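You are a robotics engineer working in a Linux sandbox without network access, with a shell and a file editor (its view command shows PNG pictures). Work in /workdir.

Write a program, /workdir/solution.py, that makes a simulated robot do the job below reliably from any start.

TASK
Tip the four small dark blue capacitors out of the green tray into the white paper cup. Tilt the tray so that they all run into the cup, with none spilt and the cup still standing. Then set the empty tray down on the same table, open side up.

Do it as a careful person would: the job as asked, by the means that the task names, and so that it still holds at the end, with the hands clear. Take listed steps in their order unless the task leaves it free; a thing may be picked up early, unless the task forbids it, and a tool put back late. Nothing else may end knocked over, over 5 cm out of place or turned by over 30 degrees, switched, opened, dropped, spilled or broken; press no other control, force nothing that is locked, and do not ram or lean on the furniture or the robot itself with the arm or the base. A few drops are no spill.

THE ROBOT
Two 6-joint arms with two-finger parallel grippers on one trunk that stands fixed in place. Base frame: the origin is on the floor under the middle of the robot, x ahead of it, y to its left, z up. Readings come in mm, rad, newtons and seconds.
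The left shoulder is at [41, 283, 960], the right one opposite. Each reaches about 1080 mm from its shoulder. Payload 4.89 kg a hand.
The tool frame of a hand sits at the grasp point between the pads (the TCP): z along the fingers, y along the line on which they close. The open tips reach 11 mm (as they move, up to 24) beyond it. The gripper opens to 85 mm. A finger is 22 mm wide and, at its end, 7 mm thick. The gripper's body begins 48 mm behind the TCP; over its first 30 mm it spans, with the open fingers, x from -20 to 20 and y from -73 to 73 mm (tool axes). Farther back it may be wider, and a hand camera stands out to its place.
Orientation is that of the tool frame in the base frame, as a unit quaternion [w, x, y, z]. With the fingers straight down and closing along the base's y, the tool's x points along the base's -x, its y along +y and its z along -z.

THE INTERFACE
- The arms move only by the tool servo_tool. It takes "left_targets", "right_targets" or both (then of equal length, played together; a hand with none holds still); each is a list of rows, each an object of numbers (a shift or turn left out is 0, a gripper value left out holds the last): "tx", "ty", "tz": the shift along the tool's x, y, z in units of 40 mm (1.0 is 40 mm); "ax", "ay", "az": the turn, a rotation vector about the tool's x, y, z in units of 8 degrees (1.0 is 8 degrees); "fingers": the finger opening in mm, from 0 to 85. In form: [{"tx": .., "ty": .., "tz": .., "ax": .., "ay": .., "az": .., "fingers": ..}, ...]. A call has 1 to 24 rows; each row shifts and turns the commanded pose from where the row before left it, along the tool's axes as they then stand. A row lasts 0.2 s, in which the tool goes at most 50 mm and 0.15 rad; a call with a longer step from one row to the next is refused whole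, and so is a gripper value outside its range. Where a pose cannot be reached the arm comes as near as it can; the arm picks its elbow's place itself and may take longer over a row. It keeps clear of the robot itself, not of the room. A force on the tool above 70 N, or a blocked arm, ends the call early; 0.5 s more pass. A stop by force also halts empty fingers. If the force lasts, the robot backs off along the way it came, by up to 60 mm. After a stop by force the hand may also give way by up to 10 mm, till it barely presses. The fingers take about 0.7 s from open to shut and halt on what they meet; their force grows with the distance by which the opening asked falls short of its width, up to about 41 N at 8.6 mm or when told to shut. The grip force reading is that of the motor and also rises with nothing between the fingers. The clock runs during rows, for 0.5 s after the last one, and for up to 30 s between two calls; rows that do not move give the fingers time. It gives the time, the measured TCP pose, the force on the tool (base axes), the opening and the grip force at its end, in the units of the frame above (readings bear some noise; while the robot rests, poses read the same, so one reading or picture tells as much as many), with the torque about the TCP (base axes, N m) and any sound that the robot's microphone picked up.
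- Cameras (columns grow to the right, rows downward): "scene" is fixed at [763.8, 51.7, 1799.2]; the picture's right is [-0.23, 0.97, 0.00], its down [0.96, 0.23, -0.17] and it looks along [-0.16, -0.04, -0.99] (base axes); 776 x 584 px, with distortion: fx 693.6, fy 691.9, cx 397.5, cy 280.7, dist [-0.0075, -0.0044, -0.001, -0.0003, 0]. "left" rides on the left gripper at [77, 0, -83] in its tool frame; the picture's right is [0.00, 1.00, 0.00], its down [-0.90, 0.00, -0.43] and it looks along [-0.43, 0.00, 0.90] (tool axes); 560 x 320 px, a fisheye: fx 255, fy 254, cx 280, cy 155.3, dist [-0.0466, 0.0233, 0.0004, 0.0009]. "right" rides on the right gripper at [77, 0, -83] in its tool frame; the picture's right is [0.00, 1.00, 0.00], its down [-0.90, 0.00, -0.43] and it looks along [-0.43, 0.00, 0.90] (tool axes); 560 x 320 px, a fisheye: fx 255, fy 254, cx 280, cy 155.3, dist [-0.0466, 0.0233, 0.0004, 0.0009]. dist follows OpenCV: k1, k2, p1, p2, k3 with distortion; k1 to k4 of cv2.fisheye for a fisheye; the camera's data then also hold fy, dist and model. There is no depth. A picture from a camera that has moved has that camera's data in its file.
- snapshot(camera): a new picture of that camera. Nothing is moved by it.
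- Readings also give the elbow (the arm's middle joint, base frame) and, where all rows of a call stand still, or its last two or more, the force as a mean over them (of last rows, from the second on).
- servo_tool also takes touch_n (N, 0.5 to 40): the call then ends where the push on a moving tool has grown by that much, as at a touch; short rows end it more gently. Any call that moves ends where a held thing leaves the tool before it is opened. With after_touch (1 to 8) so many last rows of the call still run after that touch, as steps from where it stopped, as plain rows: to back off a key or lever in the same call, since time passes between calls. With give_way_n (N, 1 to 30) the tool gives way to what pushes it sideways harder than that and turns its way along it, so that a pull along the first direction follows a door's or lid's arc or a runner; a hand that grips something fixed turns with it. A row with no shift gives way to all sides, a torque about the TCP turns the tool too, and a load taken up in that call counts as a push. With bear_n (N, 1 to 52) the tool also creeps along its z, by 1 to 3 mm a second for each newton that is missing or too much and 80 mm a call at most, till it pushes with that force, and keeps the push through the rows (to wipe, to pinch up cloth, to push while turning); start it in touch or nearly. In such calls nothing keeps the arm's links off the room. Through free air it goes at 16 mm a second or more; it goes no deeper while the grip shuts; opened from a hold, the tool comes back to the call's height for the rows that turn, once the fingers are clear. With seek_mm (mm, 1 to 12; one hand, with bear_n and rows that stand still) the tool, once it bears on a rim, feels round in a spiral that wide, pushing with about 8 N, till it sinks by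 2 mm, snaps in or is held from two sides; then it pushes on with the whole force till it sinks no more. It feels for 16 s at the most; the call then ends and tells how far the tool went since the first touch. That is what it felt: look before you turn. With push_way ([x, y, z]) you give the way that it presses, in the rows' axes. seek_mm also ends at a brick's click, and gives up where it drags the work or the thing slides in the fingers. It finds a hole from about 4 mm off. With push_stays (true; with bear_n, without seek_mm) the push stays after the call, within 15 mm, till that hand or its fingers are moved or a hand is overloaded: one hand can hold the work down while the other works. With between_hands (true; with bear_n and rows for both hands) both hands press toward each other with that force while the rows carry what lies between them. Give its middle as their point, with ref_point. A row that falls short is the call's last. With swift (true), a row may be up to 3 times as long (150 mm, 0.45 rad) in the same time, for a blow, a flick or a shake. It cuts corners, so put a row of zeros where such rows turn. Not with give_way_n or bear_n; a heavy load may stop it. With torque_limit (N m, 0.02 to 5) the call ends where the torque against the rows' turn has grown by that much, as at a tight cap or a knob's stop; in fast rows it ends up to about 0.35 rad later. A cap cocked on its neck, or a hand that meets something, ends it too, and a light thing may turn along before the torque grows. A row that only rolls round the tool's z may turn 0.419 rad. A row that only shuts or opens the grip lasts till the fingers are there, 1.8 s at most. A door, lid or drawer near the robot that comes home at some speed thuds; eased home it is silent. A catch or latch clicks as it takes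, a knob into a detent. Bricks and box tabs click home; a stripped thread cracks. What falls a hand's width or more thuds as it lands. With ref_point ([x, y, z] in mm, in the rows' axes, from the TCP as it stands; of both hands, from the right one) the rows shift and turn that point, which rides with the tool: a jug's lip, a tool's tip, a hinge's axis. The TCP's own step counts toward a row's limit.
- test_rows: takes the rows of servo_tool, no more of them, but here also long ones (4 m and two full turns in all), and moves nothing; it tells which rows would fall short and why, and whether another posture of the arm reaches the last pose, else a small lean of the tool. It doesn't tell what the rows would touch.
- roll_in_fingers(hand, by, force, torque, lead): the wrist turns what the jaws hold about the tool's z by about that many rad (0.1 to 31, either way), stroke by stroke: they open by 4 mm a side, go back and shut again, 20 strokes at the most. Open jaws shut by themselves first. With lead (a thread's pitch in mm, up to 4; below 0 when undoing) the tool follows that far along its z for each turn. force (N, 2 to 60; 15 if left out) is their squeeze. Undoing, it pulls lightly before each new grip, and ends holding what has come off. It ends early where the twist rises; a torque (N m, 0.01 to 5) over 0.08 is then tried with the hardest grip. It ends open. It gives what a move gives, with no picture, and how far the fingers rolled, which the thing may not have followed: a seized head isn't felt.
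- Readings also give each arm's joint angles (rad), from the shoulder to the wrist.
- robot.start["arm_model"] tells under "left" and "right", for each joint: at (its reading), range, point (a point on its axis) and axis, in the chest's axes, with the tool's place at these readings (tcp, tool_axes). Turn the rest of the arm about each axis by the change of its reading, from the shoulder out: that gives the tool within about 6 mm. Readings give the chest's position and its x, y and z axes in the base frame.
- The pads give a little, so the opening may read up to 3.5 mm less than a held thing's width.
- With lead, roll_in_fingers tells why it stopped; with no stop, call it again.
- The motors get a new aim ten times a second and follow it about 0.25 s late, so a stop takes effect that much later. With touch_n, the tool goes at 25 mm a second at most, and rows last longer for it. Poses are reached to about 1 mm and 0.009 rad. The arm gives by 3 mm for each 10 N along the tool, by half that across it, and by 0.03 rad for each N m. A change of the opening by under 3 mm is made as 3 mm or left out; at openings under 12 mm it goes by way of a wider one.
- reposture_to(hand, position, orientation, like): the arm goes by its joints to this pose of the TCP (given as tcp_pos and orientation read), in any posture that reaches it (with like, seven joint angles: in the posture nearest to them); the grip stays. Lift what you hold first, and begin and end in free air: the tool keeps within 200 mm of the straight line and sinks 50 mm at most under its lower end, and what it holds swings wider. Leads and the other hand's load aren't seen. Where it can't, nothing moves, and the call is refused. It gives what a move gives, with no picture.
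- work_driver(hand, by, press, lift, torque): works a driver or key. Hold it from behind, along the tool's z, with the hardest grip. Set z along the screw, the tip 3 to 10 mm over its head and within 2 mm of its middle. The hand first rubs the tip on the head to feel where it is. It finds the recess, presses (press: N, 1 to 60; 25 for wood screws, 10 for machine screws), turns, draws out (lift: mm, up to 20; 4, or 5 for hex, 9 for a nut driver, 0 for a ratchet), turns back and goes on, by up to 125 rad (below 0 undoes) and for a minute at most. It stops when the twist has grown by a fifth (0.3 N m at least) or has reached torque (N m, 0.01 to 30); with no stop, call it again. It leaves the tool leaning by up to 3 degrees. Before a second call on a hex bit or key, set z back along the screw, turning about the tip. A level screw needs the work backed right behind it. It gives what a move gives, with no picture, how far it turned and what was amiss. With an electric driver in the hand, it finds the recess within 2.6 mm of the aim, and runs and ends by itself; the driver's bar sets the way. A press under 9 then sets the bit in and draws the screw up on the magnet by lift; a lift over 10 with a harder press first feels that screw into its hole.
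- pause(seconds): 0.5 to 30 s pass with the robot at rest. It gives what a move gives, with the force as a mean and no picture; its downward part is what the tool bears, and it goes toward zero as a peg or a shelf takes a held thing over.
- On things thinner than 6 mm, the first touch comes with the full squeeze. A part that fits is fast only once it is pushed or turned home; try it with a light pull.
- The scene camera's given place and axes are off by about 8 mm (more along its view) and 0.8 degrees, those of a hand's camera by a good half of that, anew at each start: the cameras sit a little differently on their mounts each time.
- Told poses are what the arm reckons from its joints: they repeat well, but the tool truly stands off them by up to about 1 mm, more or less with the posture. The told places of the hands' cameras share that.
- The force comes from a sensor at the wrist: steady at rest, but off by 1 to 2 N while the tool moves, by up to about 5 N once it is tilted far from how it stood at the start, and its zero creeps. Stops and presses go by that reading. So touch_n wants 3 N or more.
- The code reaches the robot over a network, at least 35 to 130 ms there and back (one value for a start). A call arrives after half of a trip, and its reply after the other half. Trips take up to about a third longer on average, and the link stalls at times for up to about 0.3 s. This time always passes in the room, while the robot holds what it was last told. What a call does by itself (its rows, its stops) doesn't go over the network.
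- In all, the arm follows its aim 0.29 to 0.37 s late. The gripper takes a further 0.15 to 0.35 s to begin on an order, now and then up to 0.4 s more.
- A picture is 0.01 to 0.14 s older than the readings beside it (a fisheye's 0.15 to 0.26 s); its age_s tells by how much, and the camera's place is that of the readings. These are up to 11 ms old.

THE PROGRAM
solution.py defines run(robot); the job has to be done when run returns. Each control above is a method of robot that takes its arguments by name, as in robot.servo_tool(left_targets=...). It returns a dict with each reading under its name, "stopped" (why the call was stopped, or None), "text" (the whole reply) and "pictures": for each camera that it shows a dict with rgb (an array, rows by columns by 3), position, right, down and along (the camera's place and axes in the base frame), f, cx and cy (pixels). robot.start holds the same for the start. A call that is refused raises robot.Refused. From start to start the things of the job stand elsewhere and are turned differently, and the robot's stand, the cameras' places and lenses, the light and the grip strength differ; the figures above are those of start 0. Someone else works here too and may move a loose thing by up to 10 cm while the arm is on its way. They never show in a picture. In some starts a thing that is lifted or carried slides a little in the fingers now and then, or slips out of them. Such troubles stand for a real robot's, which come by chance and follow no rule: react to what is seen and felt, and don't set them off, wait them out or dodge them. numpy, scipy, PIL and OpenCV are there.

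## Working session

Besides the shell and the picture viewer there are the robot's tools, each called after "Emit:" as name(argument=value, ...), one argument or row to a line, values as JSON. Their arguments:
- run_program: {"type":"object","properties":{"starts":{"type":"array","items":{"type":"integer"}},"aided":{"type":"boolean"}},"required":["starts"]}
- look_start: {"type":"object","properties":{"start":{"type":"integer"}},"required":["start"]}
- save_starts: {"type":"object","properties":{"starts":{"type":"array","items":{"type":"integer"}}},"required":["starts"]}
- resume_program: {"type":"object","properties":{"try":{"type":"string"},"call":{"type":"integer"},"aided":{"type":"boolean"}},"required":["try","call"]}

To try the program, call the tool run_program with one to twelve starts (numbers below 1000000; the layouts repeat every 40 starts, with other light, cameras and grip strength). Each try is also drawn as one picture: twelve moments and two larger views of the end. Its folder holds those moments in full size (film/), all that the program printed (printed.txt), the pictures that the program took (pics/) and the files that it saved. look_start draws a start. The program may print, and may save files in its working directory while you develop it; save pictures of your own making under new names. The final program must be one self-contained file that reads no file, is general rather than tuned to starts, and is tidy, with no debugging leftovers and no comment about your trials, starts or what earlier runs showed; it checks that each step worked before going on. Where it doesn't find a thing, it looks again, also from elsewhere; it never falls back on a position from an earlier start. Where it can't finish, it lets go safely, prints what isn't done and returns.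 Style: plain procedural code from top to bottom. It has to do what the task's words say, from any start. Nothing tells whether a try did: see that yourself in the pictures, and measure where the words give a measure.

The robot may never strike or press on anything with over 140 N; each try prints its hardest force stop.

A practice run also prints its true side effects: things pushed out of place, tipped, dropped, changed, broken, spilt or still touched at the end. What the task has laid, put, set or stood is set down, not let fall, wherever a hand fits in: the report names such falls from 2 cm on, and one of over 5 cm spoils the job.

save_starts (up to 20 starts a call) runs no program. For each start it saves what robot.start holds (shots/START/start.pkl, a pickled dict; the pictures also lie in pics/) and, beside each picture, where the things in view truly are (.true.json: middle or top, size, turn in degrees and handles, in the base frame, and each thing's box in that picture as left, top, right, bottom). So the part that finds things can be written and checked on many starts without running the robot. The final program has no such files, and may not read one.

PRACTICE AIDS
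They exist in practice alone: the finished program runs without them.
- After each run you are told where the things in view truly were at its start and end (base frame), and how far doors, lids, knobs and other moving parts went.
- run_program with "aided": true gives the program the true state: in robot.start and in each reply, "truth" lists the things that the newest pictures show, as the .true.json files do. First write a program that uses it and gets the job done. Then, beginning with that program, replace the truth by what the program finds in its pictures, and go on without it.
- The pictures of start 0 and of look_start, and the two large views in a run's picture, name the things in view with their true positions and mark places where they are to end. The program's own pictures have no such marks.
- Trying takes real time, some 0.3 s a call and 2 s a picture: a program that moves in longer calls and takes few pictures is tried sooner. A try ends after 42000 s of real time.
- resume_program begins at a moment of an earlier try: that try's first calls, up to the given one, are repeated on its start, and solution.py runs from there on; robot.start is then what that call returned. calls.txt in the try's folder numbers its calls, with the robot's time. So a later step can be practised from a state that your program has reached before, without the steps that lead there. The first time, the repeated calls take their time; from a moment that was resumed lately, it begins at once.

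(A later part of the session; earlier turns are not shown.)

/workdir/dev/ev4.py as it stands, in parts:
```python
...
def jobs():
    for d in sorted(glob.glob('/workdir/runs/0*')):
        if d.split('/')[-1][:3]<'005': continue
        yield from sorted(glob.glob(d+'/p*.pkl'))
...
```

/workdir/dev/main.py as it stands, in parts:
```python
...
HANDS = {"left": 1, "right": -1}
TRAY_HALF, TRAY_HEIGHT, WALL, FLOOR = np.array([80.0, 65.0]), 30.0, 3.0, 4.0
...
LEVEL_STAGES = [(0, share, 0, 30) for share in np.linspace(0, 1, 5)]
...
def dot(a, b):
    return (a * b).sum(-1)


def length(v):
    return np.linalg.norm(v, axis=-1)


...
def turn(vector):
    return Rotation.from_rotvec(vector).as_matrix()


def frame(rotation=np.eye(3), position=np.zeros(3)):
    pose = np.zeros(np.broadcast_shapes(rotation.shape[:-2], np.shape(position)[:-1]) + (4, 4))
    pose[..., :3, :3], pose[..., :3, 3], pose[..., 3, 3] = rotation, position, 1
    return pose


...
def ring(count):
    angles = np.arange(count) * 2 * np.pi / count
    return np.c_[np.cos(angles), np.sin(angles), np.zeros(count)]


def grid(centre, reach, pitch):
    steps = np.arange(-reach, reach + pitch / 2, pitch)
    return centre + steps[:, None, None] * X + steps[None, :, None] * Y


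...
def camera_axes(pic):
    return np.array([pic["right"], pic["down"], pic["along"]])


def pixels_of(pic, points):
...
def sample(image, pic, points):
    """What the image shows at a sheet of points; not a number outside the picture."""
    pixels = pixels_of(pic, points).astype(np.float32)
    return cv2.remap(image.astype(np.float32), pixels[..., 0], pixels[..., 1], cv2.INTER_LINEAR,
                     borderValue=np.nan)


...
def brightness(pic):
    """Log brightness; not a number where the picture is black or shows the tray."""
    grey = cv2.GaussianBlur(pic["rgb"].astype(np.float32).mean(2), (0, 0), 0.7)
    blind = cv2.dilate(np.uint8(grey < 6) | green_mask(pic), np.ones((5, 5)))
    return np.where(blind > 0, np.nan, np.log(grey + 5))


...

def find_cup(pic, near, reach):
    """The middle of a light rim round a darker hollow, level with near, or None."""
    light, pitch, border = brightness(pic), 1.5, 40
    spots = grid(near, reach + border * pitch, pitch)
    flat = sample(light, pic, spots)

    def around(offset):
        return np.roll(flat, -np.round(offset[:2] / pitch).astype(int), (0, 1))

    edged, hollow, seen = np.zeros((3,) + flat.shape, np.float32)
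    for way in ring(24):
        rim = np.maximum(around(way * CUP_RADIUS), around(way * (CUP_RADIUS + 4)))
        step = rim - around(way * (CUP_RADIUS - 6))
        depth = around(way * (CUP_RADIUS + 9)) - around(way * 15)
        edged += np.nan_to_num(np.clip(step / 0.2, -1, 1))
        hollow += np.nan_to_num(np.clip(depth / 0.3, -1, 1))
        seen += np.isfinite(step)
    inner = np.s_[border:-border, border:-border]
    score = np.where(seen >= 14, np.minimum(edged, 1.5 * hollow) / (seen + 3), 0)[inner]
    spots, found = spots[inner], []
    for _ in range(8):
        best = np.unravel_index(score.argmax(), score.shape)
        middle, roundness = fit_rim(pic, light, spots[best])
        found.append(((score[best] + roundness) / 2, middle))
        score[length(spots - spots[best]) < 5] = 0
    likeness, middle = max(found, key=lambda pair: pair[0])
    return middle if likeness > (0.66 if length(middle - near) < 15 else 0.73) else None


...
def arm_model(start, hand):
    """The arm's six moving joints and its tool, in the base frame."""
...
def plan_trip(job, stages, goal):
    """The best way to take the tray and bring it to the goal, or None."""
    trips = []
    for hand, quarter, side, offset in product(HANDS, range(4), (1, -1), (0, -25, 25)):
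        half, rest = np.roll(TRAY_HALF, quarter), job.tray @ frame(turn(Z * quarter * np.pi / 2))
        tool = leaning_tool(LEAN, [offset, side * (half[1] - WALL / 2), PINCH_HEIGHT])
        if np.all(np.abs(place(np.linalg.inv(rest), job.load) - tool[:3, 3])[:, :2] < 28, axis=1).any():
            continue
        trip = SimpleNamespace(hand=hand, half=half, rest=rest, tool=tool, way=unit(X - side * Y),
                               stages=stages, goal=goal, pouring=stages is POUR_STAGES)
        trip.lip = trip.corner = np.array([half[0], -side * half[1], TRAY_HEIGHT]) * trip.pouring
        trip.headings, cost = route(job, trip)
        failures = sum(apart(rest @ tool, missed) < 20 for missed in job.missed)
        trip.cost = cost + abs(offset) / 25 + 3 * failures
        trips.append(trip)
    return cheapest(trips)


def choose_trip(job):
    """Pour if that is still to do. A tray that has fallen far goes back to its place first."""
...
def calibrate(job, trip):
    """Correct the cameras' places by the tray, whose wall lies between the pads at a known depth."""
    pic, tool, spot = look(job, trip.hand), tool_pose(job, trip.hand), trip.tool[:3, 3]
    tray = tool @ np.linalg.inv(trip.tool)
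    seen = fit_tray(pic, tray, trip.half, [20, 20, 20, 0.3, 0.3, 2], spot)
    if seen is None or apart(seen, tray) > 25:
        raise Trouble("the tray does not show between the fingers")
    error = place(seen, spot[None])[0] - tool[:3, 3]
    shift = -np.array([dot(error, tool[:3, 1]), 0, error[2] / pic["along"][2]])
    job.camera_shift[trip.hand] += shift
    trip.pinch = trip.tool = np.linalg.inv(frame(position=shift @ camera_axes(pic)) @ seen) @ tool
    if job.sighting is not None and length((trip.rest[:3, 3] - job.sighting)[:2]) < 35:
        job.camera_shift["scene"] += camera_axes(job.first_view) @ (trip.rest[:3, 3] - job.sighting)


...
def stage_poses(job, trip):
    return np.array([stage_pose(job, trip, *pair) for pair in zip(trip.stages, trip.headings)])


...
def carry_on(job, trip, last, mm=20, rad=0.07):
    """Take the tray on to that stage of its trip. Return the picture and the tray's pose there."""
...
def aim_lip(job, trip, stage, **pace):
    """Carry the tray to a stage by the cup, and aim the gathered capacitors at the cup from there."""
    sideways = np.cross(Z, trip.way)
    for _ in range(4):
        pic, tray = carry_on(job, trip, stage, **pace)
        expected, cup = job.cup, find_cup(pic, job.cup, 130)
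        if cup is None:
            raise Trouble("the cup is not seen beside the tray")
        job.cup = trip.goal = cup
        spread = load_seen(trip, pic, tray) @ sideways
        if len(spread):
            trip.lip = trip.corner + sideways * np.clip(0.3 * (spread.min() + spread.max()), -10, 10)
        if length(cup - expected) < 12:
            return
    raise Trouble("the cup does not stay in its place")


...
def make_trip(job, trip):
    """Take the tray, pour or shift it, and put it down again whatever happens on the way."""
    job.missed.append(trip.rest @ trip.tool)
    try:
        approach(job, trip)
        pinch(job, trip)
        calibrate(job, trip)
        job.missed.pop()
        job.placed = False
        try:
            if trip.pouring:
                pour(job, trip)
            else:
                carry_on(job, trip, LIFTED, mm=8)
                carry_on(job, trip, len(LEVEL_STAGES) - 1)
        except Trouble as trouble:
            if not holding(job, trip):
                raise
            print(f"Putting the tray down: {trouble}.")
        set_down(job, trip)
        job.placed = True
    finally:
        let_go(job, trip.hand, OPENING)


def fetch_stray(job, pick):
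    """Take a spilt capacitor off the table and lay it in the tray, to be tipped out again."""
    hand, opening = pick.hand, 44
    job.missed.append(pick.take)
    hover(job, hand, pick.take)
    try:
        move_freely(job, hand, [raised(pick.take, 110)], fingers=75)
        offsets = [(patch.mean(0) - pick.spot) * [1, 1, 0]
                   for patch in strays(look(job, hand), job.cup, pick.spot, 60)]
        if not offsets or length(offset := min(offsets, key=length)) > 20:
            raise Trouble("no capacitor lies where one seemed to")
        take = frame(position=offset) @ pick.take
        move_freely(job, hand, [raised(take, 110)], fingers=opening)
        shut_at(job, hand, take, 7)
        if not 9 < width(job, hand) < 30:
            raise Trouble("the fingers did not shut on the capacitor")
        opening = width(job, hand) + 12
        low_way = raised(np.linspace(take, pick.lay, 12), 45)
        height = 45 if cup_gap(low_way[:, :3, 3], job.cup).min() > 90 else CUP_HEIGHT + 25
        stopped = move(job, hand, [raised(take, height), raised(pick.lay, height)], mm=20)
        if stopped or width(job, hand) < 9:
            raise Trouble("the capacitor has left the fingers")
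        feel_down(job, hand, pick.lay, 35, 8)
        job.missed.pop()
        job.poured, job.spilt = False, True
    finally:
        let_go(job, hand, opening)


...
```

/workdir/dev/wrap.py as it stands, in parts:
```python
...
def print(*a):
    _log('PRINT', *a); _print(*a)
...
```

View /workdir/dev/m.png

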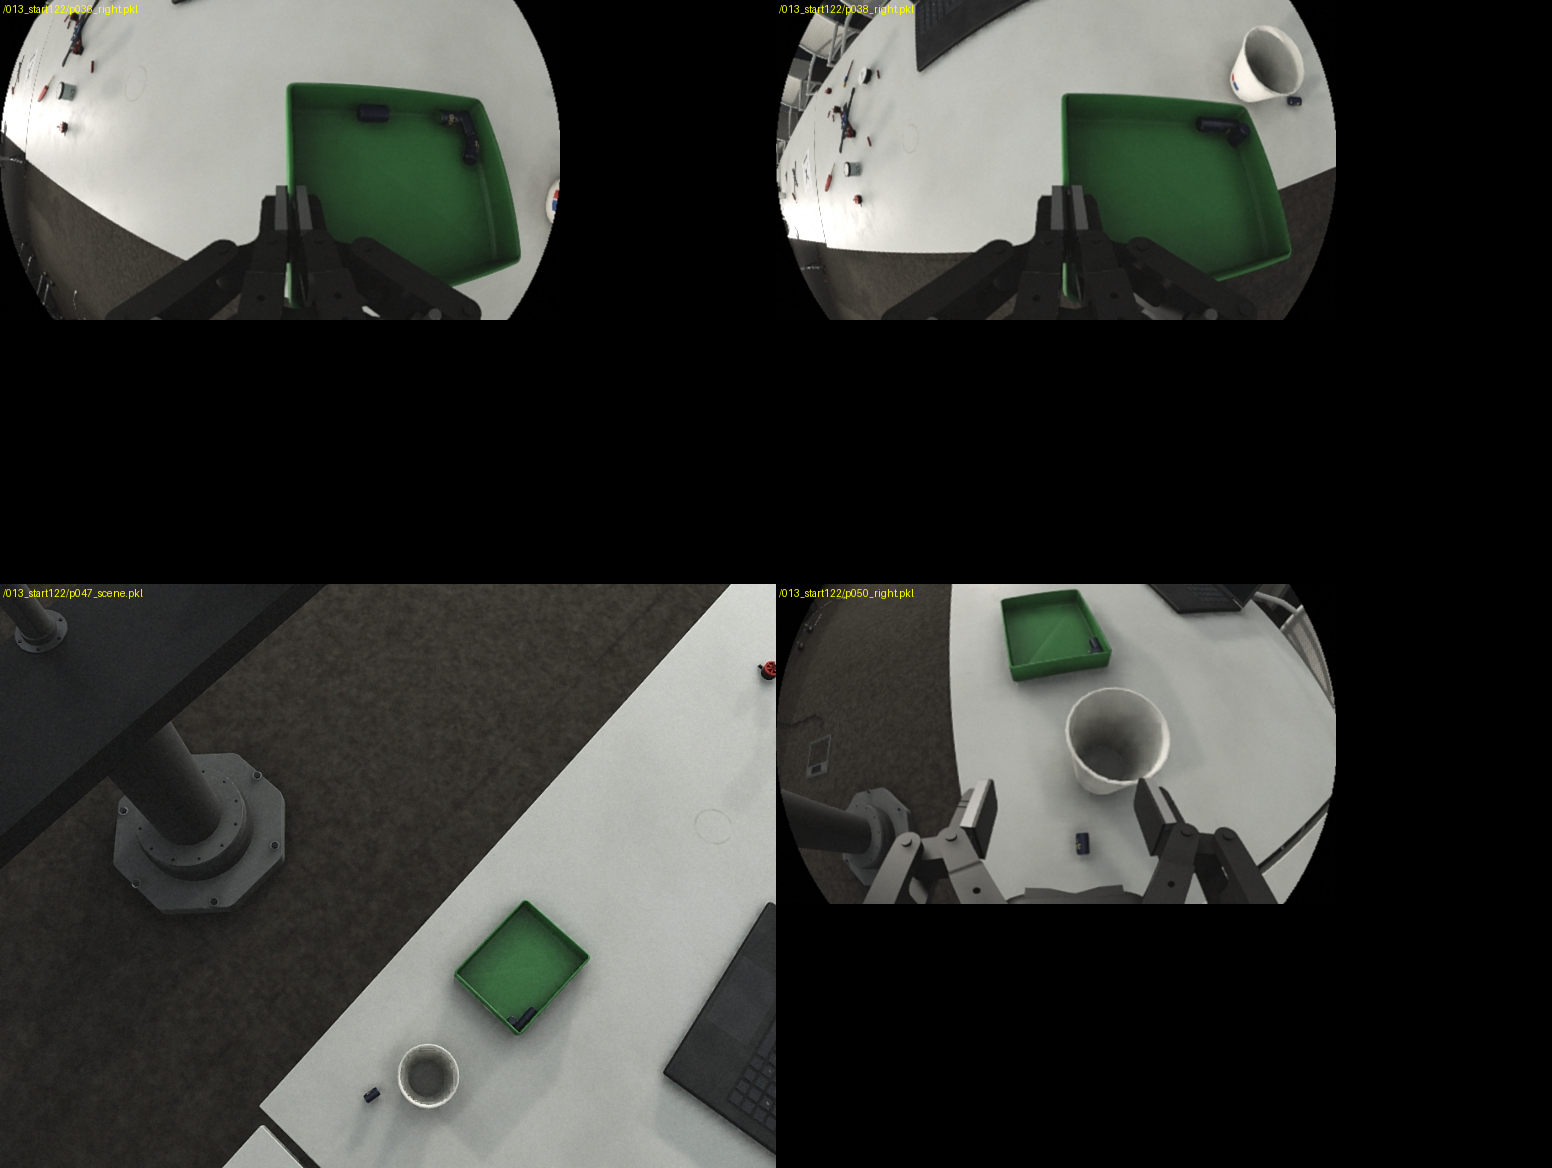

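```bash
cd /workdir/dev; cat > slides.py <<'EOF'
import sys,glob,re,numpy as np
n=0
for d in sorted(glob.glob('/workdir/runs/0*')):
    if d.split('/')[-1][:3]<sys.argv[1]: continue
    n+=1; prev=np.zeros(6); tilt=0; z=755; pt=0; pz=755; ev=[]; thud=''
    for l in open(d+'/log.txt').read().split('\n'):
        if 'calibrate' in l or ' pinch ' in l: prev=np.zeros(6); pt=0; pz=755
        if 'thud' in l: thud='T'
        m=re.match(r"\d+ snap (left|right) \[\('pri', \[(.*?)\], (.*?), (.*?)\)",l)
        if m: tilt=int(m.group(4)); z=float(m.group(2).split(',')[2])
        m=re.search(r'watch .*slide \[(.*?)\] \[(.*?)\]',l)
        if m:
            s=np.array((m.group(1)+' '+m.group(2)).split(),float); dl=s-prev
            if np.linalg.norm(dl[:3])>3.2 or abs(dl[4])>2.5: ev.append('%d>%d:%.0fmm/%.0f%s'%(pt,tilt,np.linalg.norm(dl[:3]),dl[4],thud))
            prev=s; pt=tilt; pz=z; thud=''
        if 'left the tool' in l: ev.append('DROP(%d,z%s)'%(pt,re.search(r't [\d.]+ \[.*?, .*?, (.*?)\]',l).group(1)[:3]))
    if ev: print(d.split('/')[-1],' '.join(ev))
print(n)
EOF
python3 slides.py 007
```

```text
007_start1 0>0:19mm/-1 0>5:5mm/0 DROP(1,z832) DROP(124,z947) 0>4:24mm/0T
007_start10 100>123:5mm/-0T 70>0:20mm/0
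007_start15 DROP(0,z816) 0>3:3mm/-3 80>98:8mm/-4T 125>68:2mm/-3
007_start5 DROP(1,z857) 124>69:7mm/-2
008_start1 DROP(0,z841) 0>0:19mm/-0 100>126:4mm/1T 126>29:4mm/-3
008_start40 30>78:6mm/-3
008_start46 DROP(0,z827) 0>28:6mm/-2 30>77:4mm/-4 DROP(1,z821) 30>78:4mm/-3 78>99:4mm/-2 126>27:4mm/-4
008_start48 30>77:5mm/-4 126>27:5mm/-4
009_start51 30>76:7mm/-6 80>99:4mm/-2 99>79:4mm/-2 126>28:3mm/-2
009_start52 0>28:5mm/-4 DROP(30,z868)
009_start54 80>98:5mm/-3
009_start55 80>98:6mm/-2 126>26:5mm/-5
009_start58 1>28:4mm/-3 100>125:6mm/-1T
009_start81 127>28:2mm/-3
009_start82 DROP(0,z841) DROP(1,z831) 0>32:2mm/3 32>32:2mm/3 32>80:10mm/0 80>33:4mm/4 DROP(0,z830) 125>27:4mm/-4
010_start54 DROP(0,z814) 30>28:4mm/-3
010_start82 1>0:11mm/-0
011_start84 84>4:5mm/5 0>0:21mm/0 0>1:14mm/0 83>82:4mm/-2 30>82:4mm/-3 DROP(126,z826) 0>0:7mm/0
011_start87 31>83:3mm/-2 127>3:6mm/-3 84>98:2mm/-3 DROP(127,z933) DROP(0,z800)
012_start86 DROP(1,z820) 30>28:7mm/-3 28>79:7mm/-8 DROP(126,z830)
012_start88 126>8:8mm/-8
012_start91 0>1:19mm/0 30>82:3mm/-3 DROP(126,z832)
012_start93 126>0:21mm/0
013_start121 0>4:4mm/-4 126>4:9mm/-4
013_start122 30>34:9mm/5T 34>4:4mm/4
013_start95 DROP(0,z849) 0>2:5mm/-3 DROP(2,z818) 31>82:4mm/-3 82>99:3mm/-3
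013_start96 0>29:3mm/-2 29>28:4mm/-3 DROP(126,z796) DROP(0,z799)
013_start97 126>0:20mm/-0
013_start98 30>26:7mm/-6 26>81:2mm/-4 DROP(126,z863)
56
```

```bash
cd /workdir/dev; cat > t.py <<'EOF'
from ev4 import *
r=pickle.load(open('/workdir/runs/013_start122/p038_right.pkl','rb')); pic=dict(r['pictures']['right'])
print(find_cup(pic,np.array([863.1,-72.4,831.6]),130))
pic['position']=pic['position']+np.array([-5.4,0,-9.5])@camera_axes(pic)
print(find_cup(pic,np.array([863.1,-72.4,831.6]),130))
light=brightness(pic); fl=sample(light,pic,grid(np.array([879,-101,831.6]),70,0.25))
im=np.nan_to_num((fl-3)/2.6*255).clip(0,255).astype(np.uint8)
cv2.circle(im,(280,280),38*4,0,1)
cv2.imwrite('m.png',im)
EOF
python3 t.py; python3 ev4.py | tail -7
```

```text
[  0.7    0.45 875.41 -90.62]
[  0.74   0.45 878.04 -98.03]
      008_start1/p063_left.pkl [0.84 0.65 6.99 1.05 0.26]
before 30 min [  0.72   0.47 -11.3   -2.69   0.26] 
  p10 [ 0.79  0.52 -6.7   0.46  0.29] med [0.81 0.58 0.14 4.09 0.4 ] max [ 0.87  0.67  9.81 13.4   0.63] min margin 0.14246993803753427
      013_start122/p038_right.pkl [ 0.72  0.47 -3.88 11.08  0.29]
      011_start87/p101_right.pkl [0.76 0.49 0.52 2.11 0.27]
      013_start123/p038_left.pkl [0.81 0.67 1.77 0.01 0.39]
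      010_start2/p020_right.pkl [ 0.8   0.65 -4.62 12.88  0.27]
```

View /workdir/dev/m.png

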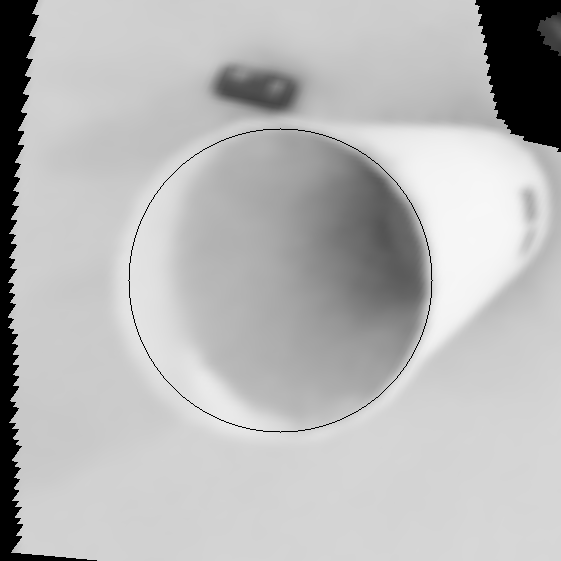

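```bash
cd /workdir/dev; cat > t.py <<'EOF'
from ev4 import *
def two(f):
    r=pickle.load(open(f,'rb')); h=list(r['pictures'])[0]; pic=dict(r['pictures'][h])
    if h!='scene' or 'truth' not in r: return
    c=[t for t in r['truth'] if t['name']=='paper cup']
    if not c: return
    true=np.array(c[0]['centre'])+46*Z
    m=np.zeros(pic['rgb'].shape[:2],np.uint8)
    P=pixels_of(pic,np.r_[true+ring(24)*70,true-92*Z+ring(24)*60]); cv2.fillConvexPoly(m,cv2.convexHull(np.int32(P)),1)
    pic['rgb']=pic['rgb'].copy(); pic['rgb'][m>0]=0
    a=find_cup(pic,true,130); b=find_cup(pic,true+[-20,220,0],420) if f[-13:-10] in('003','016') else np.zeros(4)
    return f,a,b
if __name__=='__main__':
    o=[x for x in Pool(2).map(two,list(jobs())) if x]
    for x in sorted(o,key=lambda x:-x[1][0])[:4]: print(x)
    for x in sorted(o,key=lambda x:-x[2][0])[:6]: print(x)
EOF
python3 t.py
```

```text
('/workdir/runs/011_start87/p069_scene.pkl', array([  0.68,   0.46, 814.72,  27.88]), array([0., 0., 0., 0.]))
('/workdir/runs/009_start82/p021_scene.pkl', array([  0.65,   0.59, 800.9 ,  20.76]), array([0., 0., 0., 0.]))
('/workdir/runs/008_start41/p040_scene.pkl', array([  0.62,   0.5 , 854.18,  64.49]), array([0., 0., 0., 0.]))
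('/workdir/runs/009_start82/p089_scene.pkl', array([  0.6 ,   0.54, 802.3 ,  28.78]), array([0., 0., 0., 0.]))
('/workdir/runs/006_start13/p016_scene.pkl', array([   0.36,    0.35,  795.04, -194.77]), array([  0.73,   0.68, 995.25, 194.74]))
('/workdir/runs/006_start10/p003_scene.pkl', array([  0.36,   0.35, 808.07,  86.16]), array([   0.7 ,    0.69, 1053.49,  204.06]))
('/workdir/runs/007_start10/p003_scene.pkl', array([  0.36,   0.35, 808.07,  86.16]), array([   0.7 ,    0.69, 1053.49,  204.06]))
('/workdir/runs/006_start13/p003_scene.pkl', array([   0.39,    0.38,  790.55, -192.59]), array([  0.69,   0.68, 994.15, 193.11]))
('/workdir/runs/010_start2/p016_scene.pkl', array([  0.38,   0.37, 878.4 ,  20.97]), array([   0.68,    0.67, 1137.33,  156.94]))
('/workdir/runs/012_start93/p003_scene.pkl', array([  0.4 ,   0.36, 677.4 ,  29.49]), array([  0.68,   0.63, 974.75, 153.58]))
```

```bash
cd /workdir/dev; python3 - <<'EOF'
s=open('main.py').read()
def rep(a,b):
    global s
    assert s.count(a)==1,(s.count(a),a)
    s=s.replace(a,b)
rep("def find_cup(pic, near, reach):","def find_cup(pic, near, reach, least=0.77):")
rep("    return middle if likeness > (0.66 if length(middle - near) < 15 else 0.73) else None","    return middle if likeness > least else None")
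rep("find_cup(pic, job.cup, 130)\n        if cup is None","find_cup(pic, job.cup, 130, least=0.66)\n        if cup is None")
rep("trip.cost = cost + abs(offset) / 25 + 3 * failures","trip.cost = cost + abs(offset) / 10 + 1.5 * failures")
rep("length((trip.rest[:3, 3] - job.sighting)[:2]) < 35:","length((trip.rest[:3, 3] - job.sighting)[:2]) < 55:")
rep("key=length)) > 20:","key=length)) > 35:")
rep("""        job.missed.pop()
        job.placed = False
        try:
""","""        job.placed = False
        try:
""")
rep("""                carry_on(job, trip, len(LEVEL_STAGES) - 1)
""","""                carry_on(job, trip, len(LEVEL_STAGES) - 1)
            job.missed.pop()
""")
open('main.py','w').write(s)
EOF
cat > hack_move.py <<'EOF'

# ==== dev hack: pretend that things stood elsewhere at first, or that the scene camera is blind ====
import os as _os, re as _re
_m = _re.search(r'start(\d+)', _os.getcwd())
_n = int(_m.group(1)) if _m else int(np.random.default_rng().integers(1000))
_rng = np.random.default_rng(_n)
_k = _n % 4
_a = _rng.uniform(0, 2 * np.pi); _off = np.array([np.cos(_a), np.sin(_a), 0]) * _rng.uniform(30, 100)
_count = {'tray': 0, 'cup': 0}
_ft, _fc, _look = find_tray, find_cup, look
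def find_tray(pic):
    t = _ft(pic); _count['tray'] += 1
    if _k == 0 and _count['tray'] == 1:
        t = t.copy(); _count['t0'] = t[:3, 3].copy(); t[:3, 3] += _off; t[:3, :3] = turn(Z * _rng.uniform(-.4, .4)) @ t[:3, :3]
        print('tray seemed off by', _off)
    return t
def find_cup(pic, *a, **k):
    c = _fc(pic, *a, **k); _count['cup'] += 1
    if c is not None and (_k == 1 and _count['cup'] <= 2 or _k == 2 and _count['cup'] <= 3):
        print('cup seemed off by', _off)
        return c + _off
    return c
def look(job, camera):
    pic = _look(job, camera)
    if _k == 3 and camera == 'scene':
        pic['rgb'] = np.full_like(pic['rgb'], 90)
    return pic
EOF
cd ..; cat dev/main.py dev/wrap.py dev/hack_move.py > solution.py
```

```text
(no output)
```

Emit:
run_program(
  starts=[124,125,126,127,128,129,130,131],
  aided=true,
)

```text
start 124: the program ran to its end; ended at 4 s after 3 calls; force stops 0; side effects: none; picture: runs/014_start124/film.png
truly, at the start (base frame, mm): print tray middle [860.0, 120.0, 755.0], turned -90.0 degrees; paper cup middle [879.0, -100.0, 786.0], turned 177.0 degrees; capacitor middle [860.0, 100.0, 755.0], turned -180.0 degrees; capacitor middle [860.0, 140.0, 755.0], turned -180.0 degrees; capacitor middle [880.0, 120.0, 755.0], turned -180.0 degrees; capacitor middle [840.0, 120.0, 755.0], turned -180.0 degrees; third wall-side table top top [1095.0, 534.0, 740.0], turned -89.0 degrees
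truly, at the end (base frame, mm): print tray middle [860.0, 120.0, 755.0], turned -90.0 degrees; paper cup middle [879.0, -100.0, 786.0], turned 177.0 degrees; capacitor middle [860.0, 100.0, 755.0], turned -180.0 degrees; capacitor middle [860.0, 140.0, 755.0], turned -180.0 degrees; capacitor middle [880.0, 120.0, 755.0], turned -180.0 degrees; capacitor middle [840.0, 120.0, 755.0], turned -180.0 degrees; third wall-side table top top [1095.0, 534.0, 740.0], turned -89.0 degrees
tray seemed off by [ 18.7 -82.9   0. ]
No grip on the tray lets the arm go where it has to.
Not done: the tray is not tipped out into the cup.

start 125: the program ran to its end; ended at 100 s after 57 calls; force stops 0; side effects: none; picture: runs/014_start125/film.png
truly, at the start (base frame, mm): print tray middle [860.0, 170.0, 755.0], turned -90.0 degrees; paper cup middle [879.0, -51.0, 786.0], turned 177.0 degrees; capacitor middle [860.0, 150.0, 755.0], turned 180.0 degrees; capacitor middle [860.0, 190.0, 755.0], turned 180.0 degrees; capacitor middle [880.0, 170.0, 755.0], turned 180.0 degrees; capacitor middle [840.0, 170.0, 755.0], turned 180.0 degrees; third wall-side table top top [1095.0, 583.0, 740.0], turned -89.0 degrees
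truly, at the end (base frame, mm): print tray middle [855.0, 170.0, 755.0], turned -91.0 degrees; paper cup middle [872.0, -61.0, 786.0], turned 172.0 degrees; capacitor middle [858.0, -59.0, 757.0], turned -69.0 degrees; capacitor middle [871.0, -46.0, 752.0], turned -82.0 degrees; capacitor middle [872.0, -77.0, 752.0], turned -86.0 degrees; capacitor middle [878.0, -58.0, 757.0], turned 106.0 degrees; third wall-side table top top [1095.0, 583.0, 740.0], turned -89.0 degrees
cup seemed off by [ 38.5 -51.8   0. ]
cup seemed off by [ 38.5 -51.8   0. ]
Putting the tray down: the cup cannot be reached with this grip.
Done.

start 126: the program ran to its end; ended at 119 s after 66 calls; force stops 0; side effects: none; picture: runs/014_start126/film.png
truly, at the start (base frame, mm): print tray middle [760.0, 220.0, 755.0], turned -90.0 degrees; paper cup middle [779.0, -1.0, 786.0], turned 177.0 degrees; capacitor middle [760.0, 200.0, 755.0], turned 180.0 degrees; capacitor middle [760.0, 240.0, 755.0], turned 180.0 degrees; capacitor middle [780.0, 220.0, 755.0], turned 180.0 degrees; capacitor middle [740.0, 220.0, 755.0], turned 180.0 degrees; third wall-side table top top [995.0, 634.0, 740.0], turned -89.0 degrees
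truly, at the end (base frame, mm): print tray middle [758.0, 221.0, 755.0], turned -90.0 degrees; paper cup middle [775.0, -5.0, 786.0], turned 176.0 degrees; capacitor middle [782.0, -14.0, 753.0], turned 40.0 degrees; capacitor middle [792.0, -6.0, 757.0], turned -100.0 degrees; capacitor middle [767.0, 12.0, 774.0], turned -60.0 degrees; third wall-side table top top [995.0, 634.0, 740.0], turned -89.0 degrees
truly, parts that move: laptop lid turns from 0 (shut) to 135 (open) degrees: 108 at the start, 108 to 108 on the way, 108 at the end
cup seemed off by [95.9  3.7  0. ]
cup seemed off by [95.9  3.7  0. ]
cup seemed off by [95.9  3.7  0. ]
Putting the tray down: the cup is not seen beside the tray.
Done.

start 127: the program ran to its end; ended at 82 s after 42 calls; force stops 0; side effects: none; picture: runs/014_start127/film.png
truly, at the start (base frame, mm): print tray middle [860.0, 120.0, 755.0], turned -90.0 degrees; paper cup middle [879.0, -100.0, 786.0], turned 177.0 degrees; capacitor middle [860.0, 100.0, 755.0], turned -180.0 degrees; capacitor middle [860.0, 140.0, 755.0], turned -180.0 degrees; capacitor middle [880.0, 120.0, 755.0], turned -180.0 degrees; capacitor middle [840.0, 120.0, 755.0], turned -180.0 degrees; third wall-side table top top [1095.0, 534.0, 740.0], turned -89.0 degrees
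truly, at the end (base frame, mm): print tray middle [859.0, 118.0, 755.0], turned -90.0 degrees; paper cup middle [872.0, -104.0, 786.0], turned -179.0 degrees; capacitor middle [855.0, -100.0, 763.0], turned -1.0 degrees; capacitor middle [881.0, -95.0, 752.0], turned 75.0 degrees; capacitor middle [861.0, -106.0, 752.0], turned 171.0 degrees; capacitor middle [882.0, -114.0, 757.0], turned -53.0 degrees; third wall-side table top top [1095.0, 534.0, 740.0], turned -89.0 degrees
Done.

start 128: the program ran to its end; ended at 81 s after 44 calls; force stops 0; side effects: none; picture: runs/014_start128/film.png
truly, at the start (base frame, mm): print tray middle [710.0, 120.0, 755.0], turned -90.0 degrees; paper cup middle [729.0, -101.0, 786.0], turned 177.0 degrees; capacitor middle [710.0, 100.0, 755.0], turned 180.0 degrees; capacitor middle [710.0, 140.0, 755.0], turned 180.0 degrees; capacitor middle [730.0, 120.0, 755.0], turned 180.0 degrees; capacitor middle [690.0, 120.0, 755.0], turned 180.0 degrees; third wall-side table top top [945.0, 534.0, 740.0], turned -89.0 degrees
truly, at the end (base frame, mm): print tray middle [711.0, 118.0, 755.0], turned -89.0 degrees; paper cup middle [726.0, -104.0, 786.0], turned 179.0 degrees; capacitor middle [720.0, -93.0, 752.0], turned -24.0 degrees; capacitor middle [734.0, -102.0, 752.0], turned 2.0 degrees; capacitor middle [734.0, -119.0, 757.0], turned -159.0 degrees; capacitor middle [718.0, -117.0, 757.0], turned 137.0 degrees; third wall-side table top top [945.0, 534.0, 740.0], turned -89.0 degrees
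tray seemed off by [-34.1 -53.1   0. ]
Looking again: the tray is not where it was seen before.
Done.

start 129: the program ran to its end; ended at 156 s after 99 calls; force stops 0; side effects: none; picture: runs/014_start129/film.png
truly, at the start (base frame, mm): print tray middle [710.0, 20.0, 755.0], turned -90.0 degrees; paper cup middle [729.0, -201.0, 786.0], turned 177.0 degrees; capacitor middle [710.0, 0.0, 755.0], turned 180.0 degrees; capacitor middle [710.0, 40.0, 755.0], turned 180.0 degrees; capacitor middle [730.0, 20.0, 755.0], turned 180.0 degrees; capacitor middle [690.0, 20.0, 755.0], turned 180.0 degrees; third wall-side table top top [945.0, 434.0, 740.0], turned -89.0 degrees
truly, at the end (base frame, mm): print tray middle [704.0, 28.0, 755.0], turned -105.0 degrees; paper cup middle [715.0, -205.0, 786.0], turned 180.0 degrees; capacitor middle [700.0, -213.0, 757.0], turned -25.0 degrees; capacitor middle [730.0, -203.0, 752.0], turned 6.0 degrees; capacitor middle [709.0, -194.0, 753.0], turned 38.0 degrees; capacitor middle [715.0, -220.0, 757.0], turned 157.0 degrees; third wall-side table top top [945.0, 434.0, 740.0], turned -89.0 degrees
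cup seemed off by [-34.7  30.8   0. ]
cup seemed off by [-34.7  30.8   0. ]
Looking again: the tray has left the fingers.
Looking again: the tray has left the fingers.
Looking again: it found no way there; nothing moved.
Looking again: the tray has left the fingers.
Done.

start 130: the program ran to its end; ended at 95 s after 58 calls; force stops 0; side effects: none; picture: runs/014_start130/film.png
truly, at the start (base frame, mm): print tray middle [760.0, 170.0, 755.0], turned -90.0 degrees; paper cup middle [779.0, -51.0, 786.0], turned 177.0 degrees; capacitor middle [760.0, 150.0, 755.0], turned 180.0 degrees; capacitor middle [760.0, 190.0, 755.0], turned 180.0 degrees; capacitor middle [780.0, 170.0, 755.0], turned 180.0 degrees; capacitor middle [740.0, 170.0, 755.0], turned 180.0 degrees; third wall-side table top top [995.0, 584.0, 740.0], turned -89.0 degrees
truly, at the end (base frame, mm): print tray middle [766.0, 168.0, 755.0], turned -89.0 degrees; paper cup middle [775.0, -54.0, 786.0], turned 178.0 degrees; capacitor middle [758.0, -56.0, 765.0], turned 78.0 degrees; capacitor middle [787.0, -52.0, 752.0], turned 113.0 degrees; capacitor middle [773.0, -63.0, 757.0], turned 123.0 degrees; capacitor middle [761.0, -55.0, 752.0], turned 175.0 degrees; third wall-side table top top [995.0, 584.0, 740.0], turned -89.0 degrees
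cup seemed off by [-33.9  10.3   0. ]
cup seemed off by [-33.9  10.3   0. ]
cup seemed off by [-33.9  10.3   0. ]
Looking again: the tray has left the fingers.
Done.

start 131: the program ran to its end; ended at 77 s after 41 calls; force stops 0; side effects: none; picture: runs/014_start131/film.png
truly, at the start (base frame, mm): print tray middle [760.0, 170.0, 755.0], turned -90.0 degrees; paper cup middle [779.0, -51.0, 786.0], turned 177.0 degrees; capacitor middle [760.0, 150.0, 755.0], turned 180.0 degrees; capacitor middle [760.0, 190.0, 755.0], turned 180.0 degrees; capacitor middle [780.0, 170.0, 755.0], turned 180.0 degrees; capacitor middle [740.0, 170.0, 755.0], turned 180.0 degrees; third wall-side table top top [995.0, 584.0, 740.0], turned -89.0 degrees
truly, at the end (base frame, mm): print tray middle [760.0, 172.0, 755.0], turned -90.0 degrees; paper cup middle [775.0, -57.0, 786.0], turned 178.0 degrees; capacitor middle [762.0, -52.0, 752.0], turned -177.0 degrees; capacitor middle [774.0, -40.0, 757.0], turned 57.0 degrees; capacitor middle [781.0, -52.0, 752.0], turned 130.0 degrees; capacitor middle [776.0, -72.0, 753.0], turned 99.0 degrees; third wall-side table top top [995.0, 584.0, 740.0], turned -89.0 degrees
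Done.
```

```bash
cd /workdir; grep -v "^    watch\|load_seen" runs/014_start126/log.txt | cut -c1-150 | sed -n 1,48p; grep -B6 -A3 REFUSED runs/014_start129/log.txt | cut -c1-220
```

```text
1 repos left 0 t 1.6 [400.1, 480.4, 1200.0] F [-1.3, 0.0, -1.0] w 85.1 0.1  
2 repos right 0 t 3.4 [399.7, -479.7, 1200.1] F [0.1, -0.4, -0.5] w 85.1 0.0  
3 snap scene [('pri', [760.0, 220.0, 755.0], -90.0, 0), ('pap', [779.0, -1.0, 786.0], 177.0, 0)] [[760, 200, 755], [760, 240, 755], [780, 220, 755], [
    find_tray [755.2 238.1 749.6] [-0.  -0.  89.9]
    find_cup [772.3  19.3 841.6]
PRINT cup seemed off by [95.9  3.7  0. ]
    survey load 472 strays []
    plan_trip ('left', True, np.float64(0.4), array([ 0. , 63.5, 30. ]), array([-90., -90., -90., -90., -90., -90., -83., -75., -68., -68., -75., -83.
4 repos left 0 t 8.0 [818.8, 237.5, 959.6] F [-0.2, -1.4, -1.2] w 85.1 0.0  
5 servo left 5 t 9.8 [818.6, 238.2, 889.5] F [-0.6, -1.6, -0.5] w 32.0 0.1  
6 snap left [('pri', [760.0, 220.0, 755.0], -90.0, 0), ('pap', [779.0, -1.0, 786.0], 177.0, 0)] 
7 servo left 5 t 11.7 [822.8, 218.3, 824.0] F [-0.2, -1.2, -0.6] w 31.7 0.2  
8 snap left [('pri', [760.0, 220.0, 755.0], -90.0, 0), ('pap', [779.0, -1.0, 786.0], 177.0, 0)] 
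    approach [758.6 219.2 743.1] [  0.    0.  -89.8]
9 servo left 11 t 14.8 [822.2, 220.3, 783.7] F [-1.0, -1.3, -0.5] w 31.7 0.0  
10 servo left 17 t 17.7 [822.4, 219.3, 767.0] F [-0.9, -1.0, 0.2] w 32.0 0.1  stopped in row 11 (left hand): the force on the tool changed by as much 
11 servo left 2 t 18.9 [821.4, 219.0, 769.4] F [0.0, -0.9, -0.3] w 32.0 0.1  
12 servo left 4 t 20.4 [822.5, 219.3, 769.5] F [-0.9, -1.0, -0.4] w 3.3 28.0  
13 snap left [('pri', [759.0, 220.0, 755.0], -90.0, 0), ('pap', [779.0, -1.0, 786.0], 177.0, 0)] 
    calibrate table 739.5 scene [ -1.3 -16.4  14.1] shift [-1.1  0.   4.6] pinch [-1.  63.5 30. ]
14 servo left 4 t 22.1 [822.3, 220.2, 789.7] F [-1.1, -0.6, -2.6] w 2.6 28.3  
15 snap left [('pri', [759.0, 221.0, 775.0], -90.0, 1), ('pap', [779.0, -1.0, 786.0], 177.0, 0)] 
16 snap scene [('pri', [759.0, 221.0, 774.0], -90.0, 1), ('pap', [779.0, -1.0, 786.0], 177.0, 0)] [[759, 201, 775], [759, 241, 774], [779, 221, 775], 
    find_cup [775.6   0.2 831.5]
PRINT cup seemed off by [95.9  3.7  0. ]
17 servo left 15 t 26.4 [812.0, 210.4, 858.7] F [-1.3, -0.8, -1.8] w 2.6 27.2  
18 snap left [('pri', [758.0, 220.0, 824.0], -85.0, 30), ('pap', [779.0, -1.0, 786.0], 177.0, 0)] 
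19 servo left 16 t 30.5 [968.4, 150.4, 946.8] F [-1.6, -0.9, -1.7] w 2.6 28.5  
20 snap left [('pri', [916.0, 140.0, 907.0], -64.0, 29), ('pap', [779.0, -1.0, 786.0], 177.0, 0)] 
    find_cup [779.5  -1.6 831.5]
PRINT cup seemed off by [95.9  3.7  0. ]
21 servo left 20 t 35.5 [919.8, -10.0, 992.9] F [-0.3, 0.1, -2.4] w 2.6 27.8  
22 snap left [('pri', [903.0, 34.0, 946.0], -58.0, 84), ('pap', [779.0, -1.0, 786.0], 177.0, 0)] 
    find_cup None
PRINT Putting the tray down: the cup is not seen beside the tray.
23 servo left 24 t 41.4 [810.6, 209.2, 926.2] F [-1.5, -0.5, -0.9] w 2.6 28.5  
24 servo left 11 t 44.3 [823.2, 222.3, 797.4] F [-0.6, -0.9, -1.1] w 3.3 28.0  
25 snap left [('pri', [760.0, 221.0, 773.0], -90.0, 1), ('pap', [779.0, -1.0, 786.0], 177.0, 0)] 
26 servo left 4 t 46.0 [822.2, 222.0, 787.6] F [0.0, -1.8, -1.8] w 3.3 28.0  
27 servo left 16 t 48.2 [822.6, 222.6, 778.4] F [-1.1, -1.1, 0.8] w 3.3 28.2  stopped in row 8 (left hand): the force on the tool changed by as much a
28 snap left [('pri', [759.0, 221.0, 755.0], -90.0, 0), ('pap', [779.0, -1.0, 786.0], 177.0, 0)] 
29 servo left 4 t 50.5 [821.9, 222.3, 778.1] F [-1.1, -1.3, -0.4] w 32.0 0.0  
30 servo left 11 t 53.4 [821.6, 220.9, 949.9] F [-0.3, -1.0, -0.5] w 32.0 0.1  
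31 repos left 0 t 56.6 [399.8, 480.2, 1200.2] F [-0.2, 0.3, -0.8] w 32.0 0.1  
32 snap scene [('pri', [758.0, 221.0, 755.0], -90.0, 0), ('pap', [779.0, -1.0, 786.0], 177.0, 0)] [[702, 151, 755], [702, 176, 755], [715, 151, 755], 
    find_tray [756.5 220.8 739.3] [-0.  -0.  89.7]
    find_cup [775.8   0.4 831.5]
    survey load 482 strays []
54 repos right 0 t 93.4 [399.5, -480.1, 1200.2] F [0.4, 0.0, -0.2] w 32.0 0.0  
55 snap scene [('pri', [704.0, 50.0, 755.0], -106.0, 0), ('pap', [715.0, -205.0, 786.0], 180.0, 0)] [[700, -213, 757], [730, -203, 752], [709, -194, 753], [715, -220, 757]]
    find_tray [700.1  46.8 741.2] [-0.   0.  75.2]
    find_cup [ 715.4 -207.9  831.4]
    survey load 0 strays []
    plan_trip ('right', False, np.float64(0.1), array([ 0. , 78.5, 30. ]), array([-15., -15., -15., -15., -15.]))
56 reposture_to REFUSED it found no way there; nothing moved
57 servo right 4 t 96.0 [399.7, -480.1, 1200.0] F [0.5, 0.2, -0.4] w 32.0 0.1  
58 servo right 3 t 97.3 [399.7, -480.1, 1200.0] F [0.4, -0.2, -0.6] w 32.0 0.1  
PRINT Looking again: it found no way there; nothing moved.
```

View /workdir/runs/014_start126/film.png

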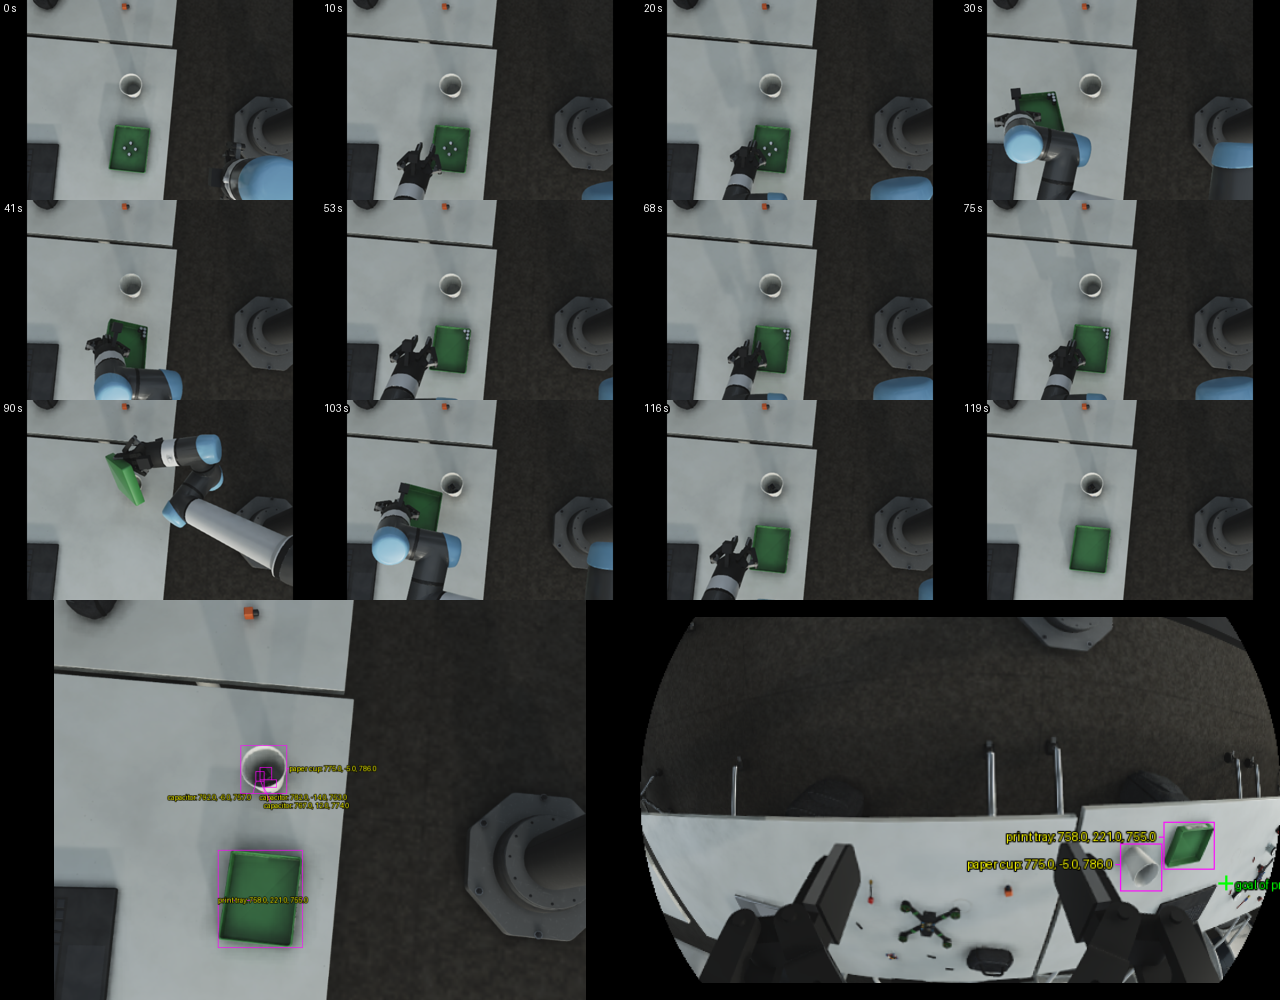

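```bash
cd /workdir; grep -l REFUSED runs/*/log.txt; grep -A12 REFUSED runs/014_start129/log.txt | cut -c1-160; cat dev/ev_plan.py
```

```text
runs/014_start129/log.txt
56 reposture_to REFUSED it found no way there; nothing moved
57 servo right 4 t 96.0 [399.7, -480.1, 1200.0] F [0.5, 0.2, -0.4] w 32.0 0.1  
58 servo right 3 t 97.3 [399.7, -480.1, 1200.0] F [0.4, -0.2, -0.6] w 32.0 0.1  
PRINT Looking again: it found no way there; nothing moved.
59 snap scene [('pri', [704.0, 50.0, 755.0], -106.0, 0), ('pap', [715.0, -205.0, 786.0], 180.0, 0)] [[700, -213, 757], [730, -203, 752], [709, -194, 753], [715,
    find_tray [700.1  46.8 741. ] [-0.   0.  75.2]
    find_cup [ 715.2 -208.   831.4]
    survey load 0 strays []
    plan_trip ('right', False, np.float64(0.1), array([  0. , -78.5,  30. ]), array([-15., -15., -15., -15., -15.]))
60 repos right 0 t 101.5 [679.8, -28.9, 949.2] F [1.2, 0.6, 1.2] w 32.0 0.0  
61 servo right 5 t 103.2 [680.3, -28.8, 879.9] F [1.0, 0.9, 2.6] w 32.0 0.0  
62 snap right [('pri', [704.0, 50.0, 755.0], -106.0, 0), ('pap', [715.0, -205.0, 786.0], 180.0, 0)] 
63 servo right 5 t 105.0 [680.5, -24.7, 820.1] F [1.0, 1.1, 1.4] w 32.0 0.0  
import main
from main import *
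import pickle,time,sys
from multiprocessing import Pool
np.set_printoptions(suppress=True,linewidth=220,precision=1)
st=pickle.load(open('/workdir/shots/8/start.pkl','rb'))
arms={h:arm_model(st,h) for h in HANDS}
C=CUP_HEIGHT
END=[(80,1,10,C+35),(90,1,15,C+15),(100,1,15,C+10),(112,1,15,C+10),(124,1,15,C+10)]
def mk(g,back):
    return [(0,0,0,20),(15,0,0,20),(g,0,0,20),(g,0,0,50),(g,0,0,80)]+[(g,sh,back,C+15) for sh in(.1,.4,.7,1)]+[(g+6,1,22,C+11)]+[(t,1,18,C+11) for t in(48,60,72,84,98,112,126)]
S={'C30':mk(30,45),'C36':mk(36,40)}
def one(a):
    name,tray,cup=a; main.POUR_STAGES=S[name]
    job=SimpleNamespace(arms=arms,tray=tray,table=740.,cup=cup,load=np.zeros((0,3)),missed=[],home=None)
    t=plan_trip(job,main.POUR_STAGES,cup)
    return (np.inf,None,0) if t is None else (t.cost,t.hand[0],np.degrees(np.abs(wrap(np.diff(t.headings))).sum()))
if __name__=='__main__':
  with Pool() as P:
    for name in S:
        rng=np.random.default_rng(0)
        L=[(x,y) for x in(710,760,810,860) for y in(20,70,120,170,220)]
        o=P.map(one,[(name,frame(turn(Z*np.pi/2),[x,y,740.]),np.array([x+19,y-221,832.])) for x,y in L])
        print(name,' '.join('%s%.1f/%d'%(h,c,s) for c,h,s in o))
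        for what in('tray','cup'):
            A=[]
            for i in range(80):
                x,y=L[rng.integers(20)]; a=rng.uniform(0,6.28); d=rng.uniform(50,100)*np.array([np.cos(a),np.sin(a),0]); d[0]=max(d[0],-60)
                A.append((name,frame(turn(Z*(np.pi/2+(what=='tray')*rng.uniform(-.4,.4))),np.array([x,y,740.])+d*(what=='tray')),np.array([x+19,y-221,832.])+d*(what=='cup')))
            o=P.map(one,A); bad=[(a[1][:2,3].round().tolist(),a[2][:2].round().tolist()) for a,r in zip(A,o) if r[1] is None]
            print('  ',what,len(bad),np.round(np.median([r[0] for r in o]),1),bad[:6])
```

```bash
cd /workdir/dev; cat > ev_plan.py <<'EOF'
import main
from main import *
import pickle,time,sys
from multiprocessing import Pool
np.set_printoptions(suppress=True,linewidth=220,precision=1)
st=pickle.load(open('/workdir/shots/8/start.pkl','rb'))
arms={h:arm_model(st,h) for h in HANDS}
def one(a):
    home,tray,cup=a
    job=SimpleNamespace(arms=arms,tray=tray,table=740.,cup=cup,load=np.zeros((0,3)),missed=[],home=home,poured=False,placed=True)
    seq=''
    for i in range(4):
        t=choose_trip(job)
        if t is None: return seq+'X',np.inf
        if t.pouring: return seq+'P',t.cost
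        seq+='L'; job.tray=stage_poses(job,t)[-1]; job.tray[2,3]=740
        q=np.argmax([abs(dot(job.tray[:3,0],t.rest[:3,0]))]) 
        if t.half[0]!=TRAY_HALF[0]: job.tray=job.tray@frame(turn(Z*np.pi/2))
    return seq+'X',np.inf
if __name__=='__main__':
  with Pool(2) as P:
    rng=np.random.default_rng(0)
    L=[(x,y) for x in(710,760,810,860) for y in(20,70,120,170,220)]
    t0=time.time()
    o=P.map(one,[(np.array([x,y,740.]),frame(turn(Z*np.pi/2),[x,y,740.]),np.array([x+19,y-221,832.])) for x,y in L])
    print(' '.join('%s%.1f'%r for r in o),(time.time()-t0)/10)
    for what in('tray','cup'):
        A=[]
        for i in range(120):
            x,y=L[rng.integers(20)]; a=rng.uniform(0,6.28); d=rng.uniform(50,100)*np.array([np.cos(a),np.sin(a),0]); d[0]=max(d[0],-60)
            A.append((np.array([x,y,740.]),frame(turn(Z*(np.pi/2+(what=='tray')*rng.uniform(-.4,.4))),np.array([x,y,740.])+d*(what=='tray')),np.array([x+19,y-221,832.])+d*(what=='cup')))
        o=P.map(one,A); bad=[(a[1][:2,3].round().tolist(),a[2][:2].round().tolist(),r[0]) for a,r in zip(A,o) if r[0]!='P']
        print('  ',what,len(bad),np.round(np.median([r[1] for r in o]),1),*bad,sep='\n     ')
EOF
python3 ev_plan.py
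```

```text
P0.5 P0.4 P0.4 P0.4 P0.3 P0.5 P0.5 P0.4 P0.4 P0.4 P0.6 P0.5 P0.6 P0.4 P0.4 P0.8 P0.9 P2.3 P1.2 P0.8 0.629582142829895
  
     tray
     7
     0.5
     ([922.0, 94.0], [879.0, -151.0], 'LP')
     ([878.0, 61.0], [879.0, -101.0], 'LP')
     ([781.0, -73.0], [829.0, -201.0], 'X')
     ([807.0, -73.0], [829.0, -201.0], 'X')
     ([883.0, 164.0], [829.0, -101.0], 'LP')
     ([898.0, 195.0], [879.0, -101.0], 'LX')
     ([938.0, 72.0], [879.0, -101.0], 'LX')
  
     cup
     2
     0.5
     ([860.0, 220.0], [948.0, -70.0], 'X')
     ([860.0, 170.0], [955.0, -98.0], 'X')
```

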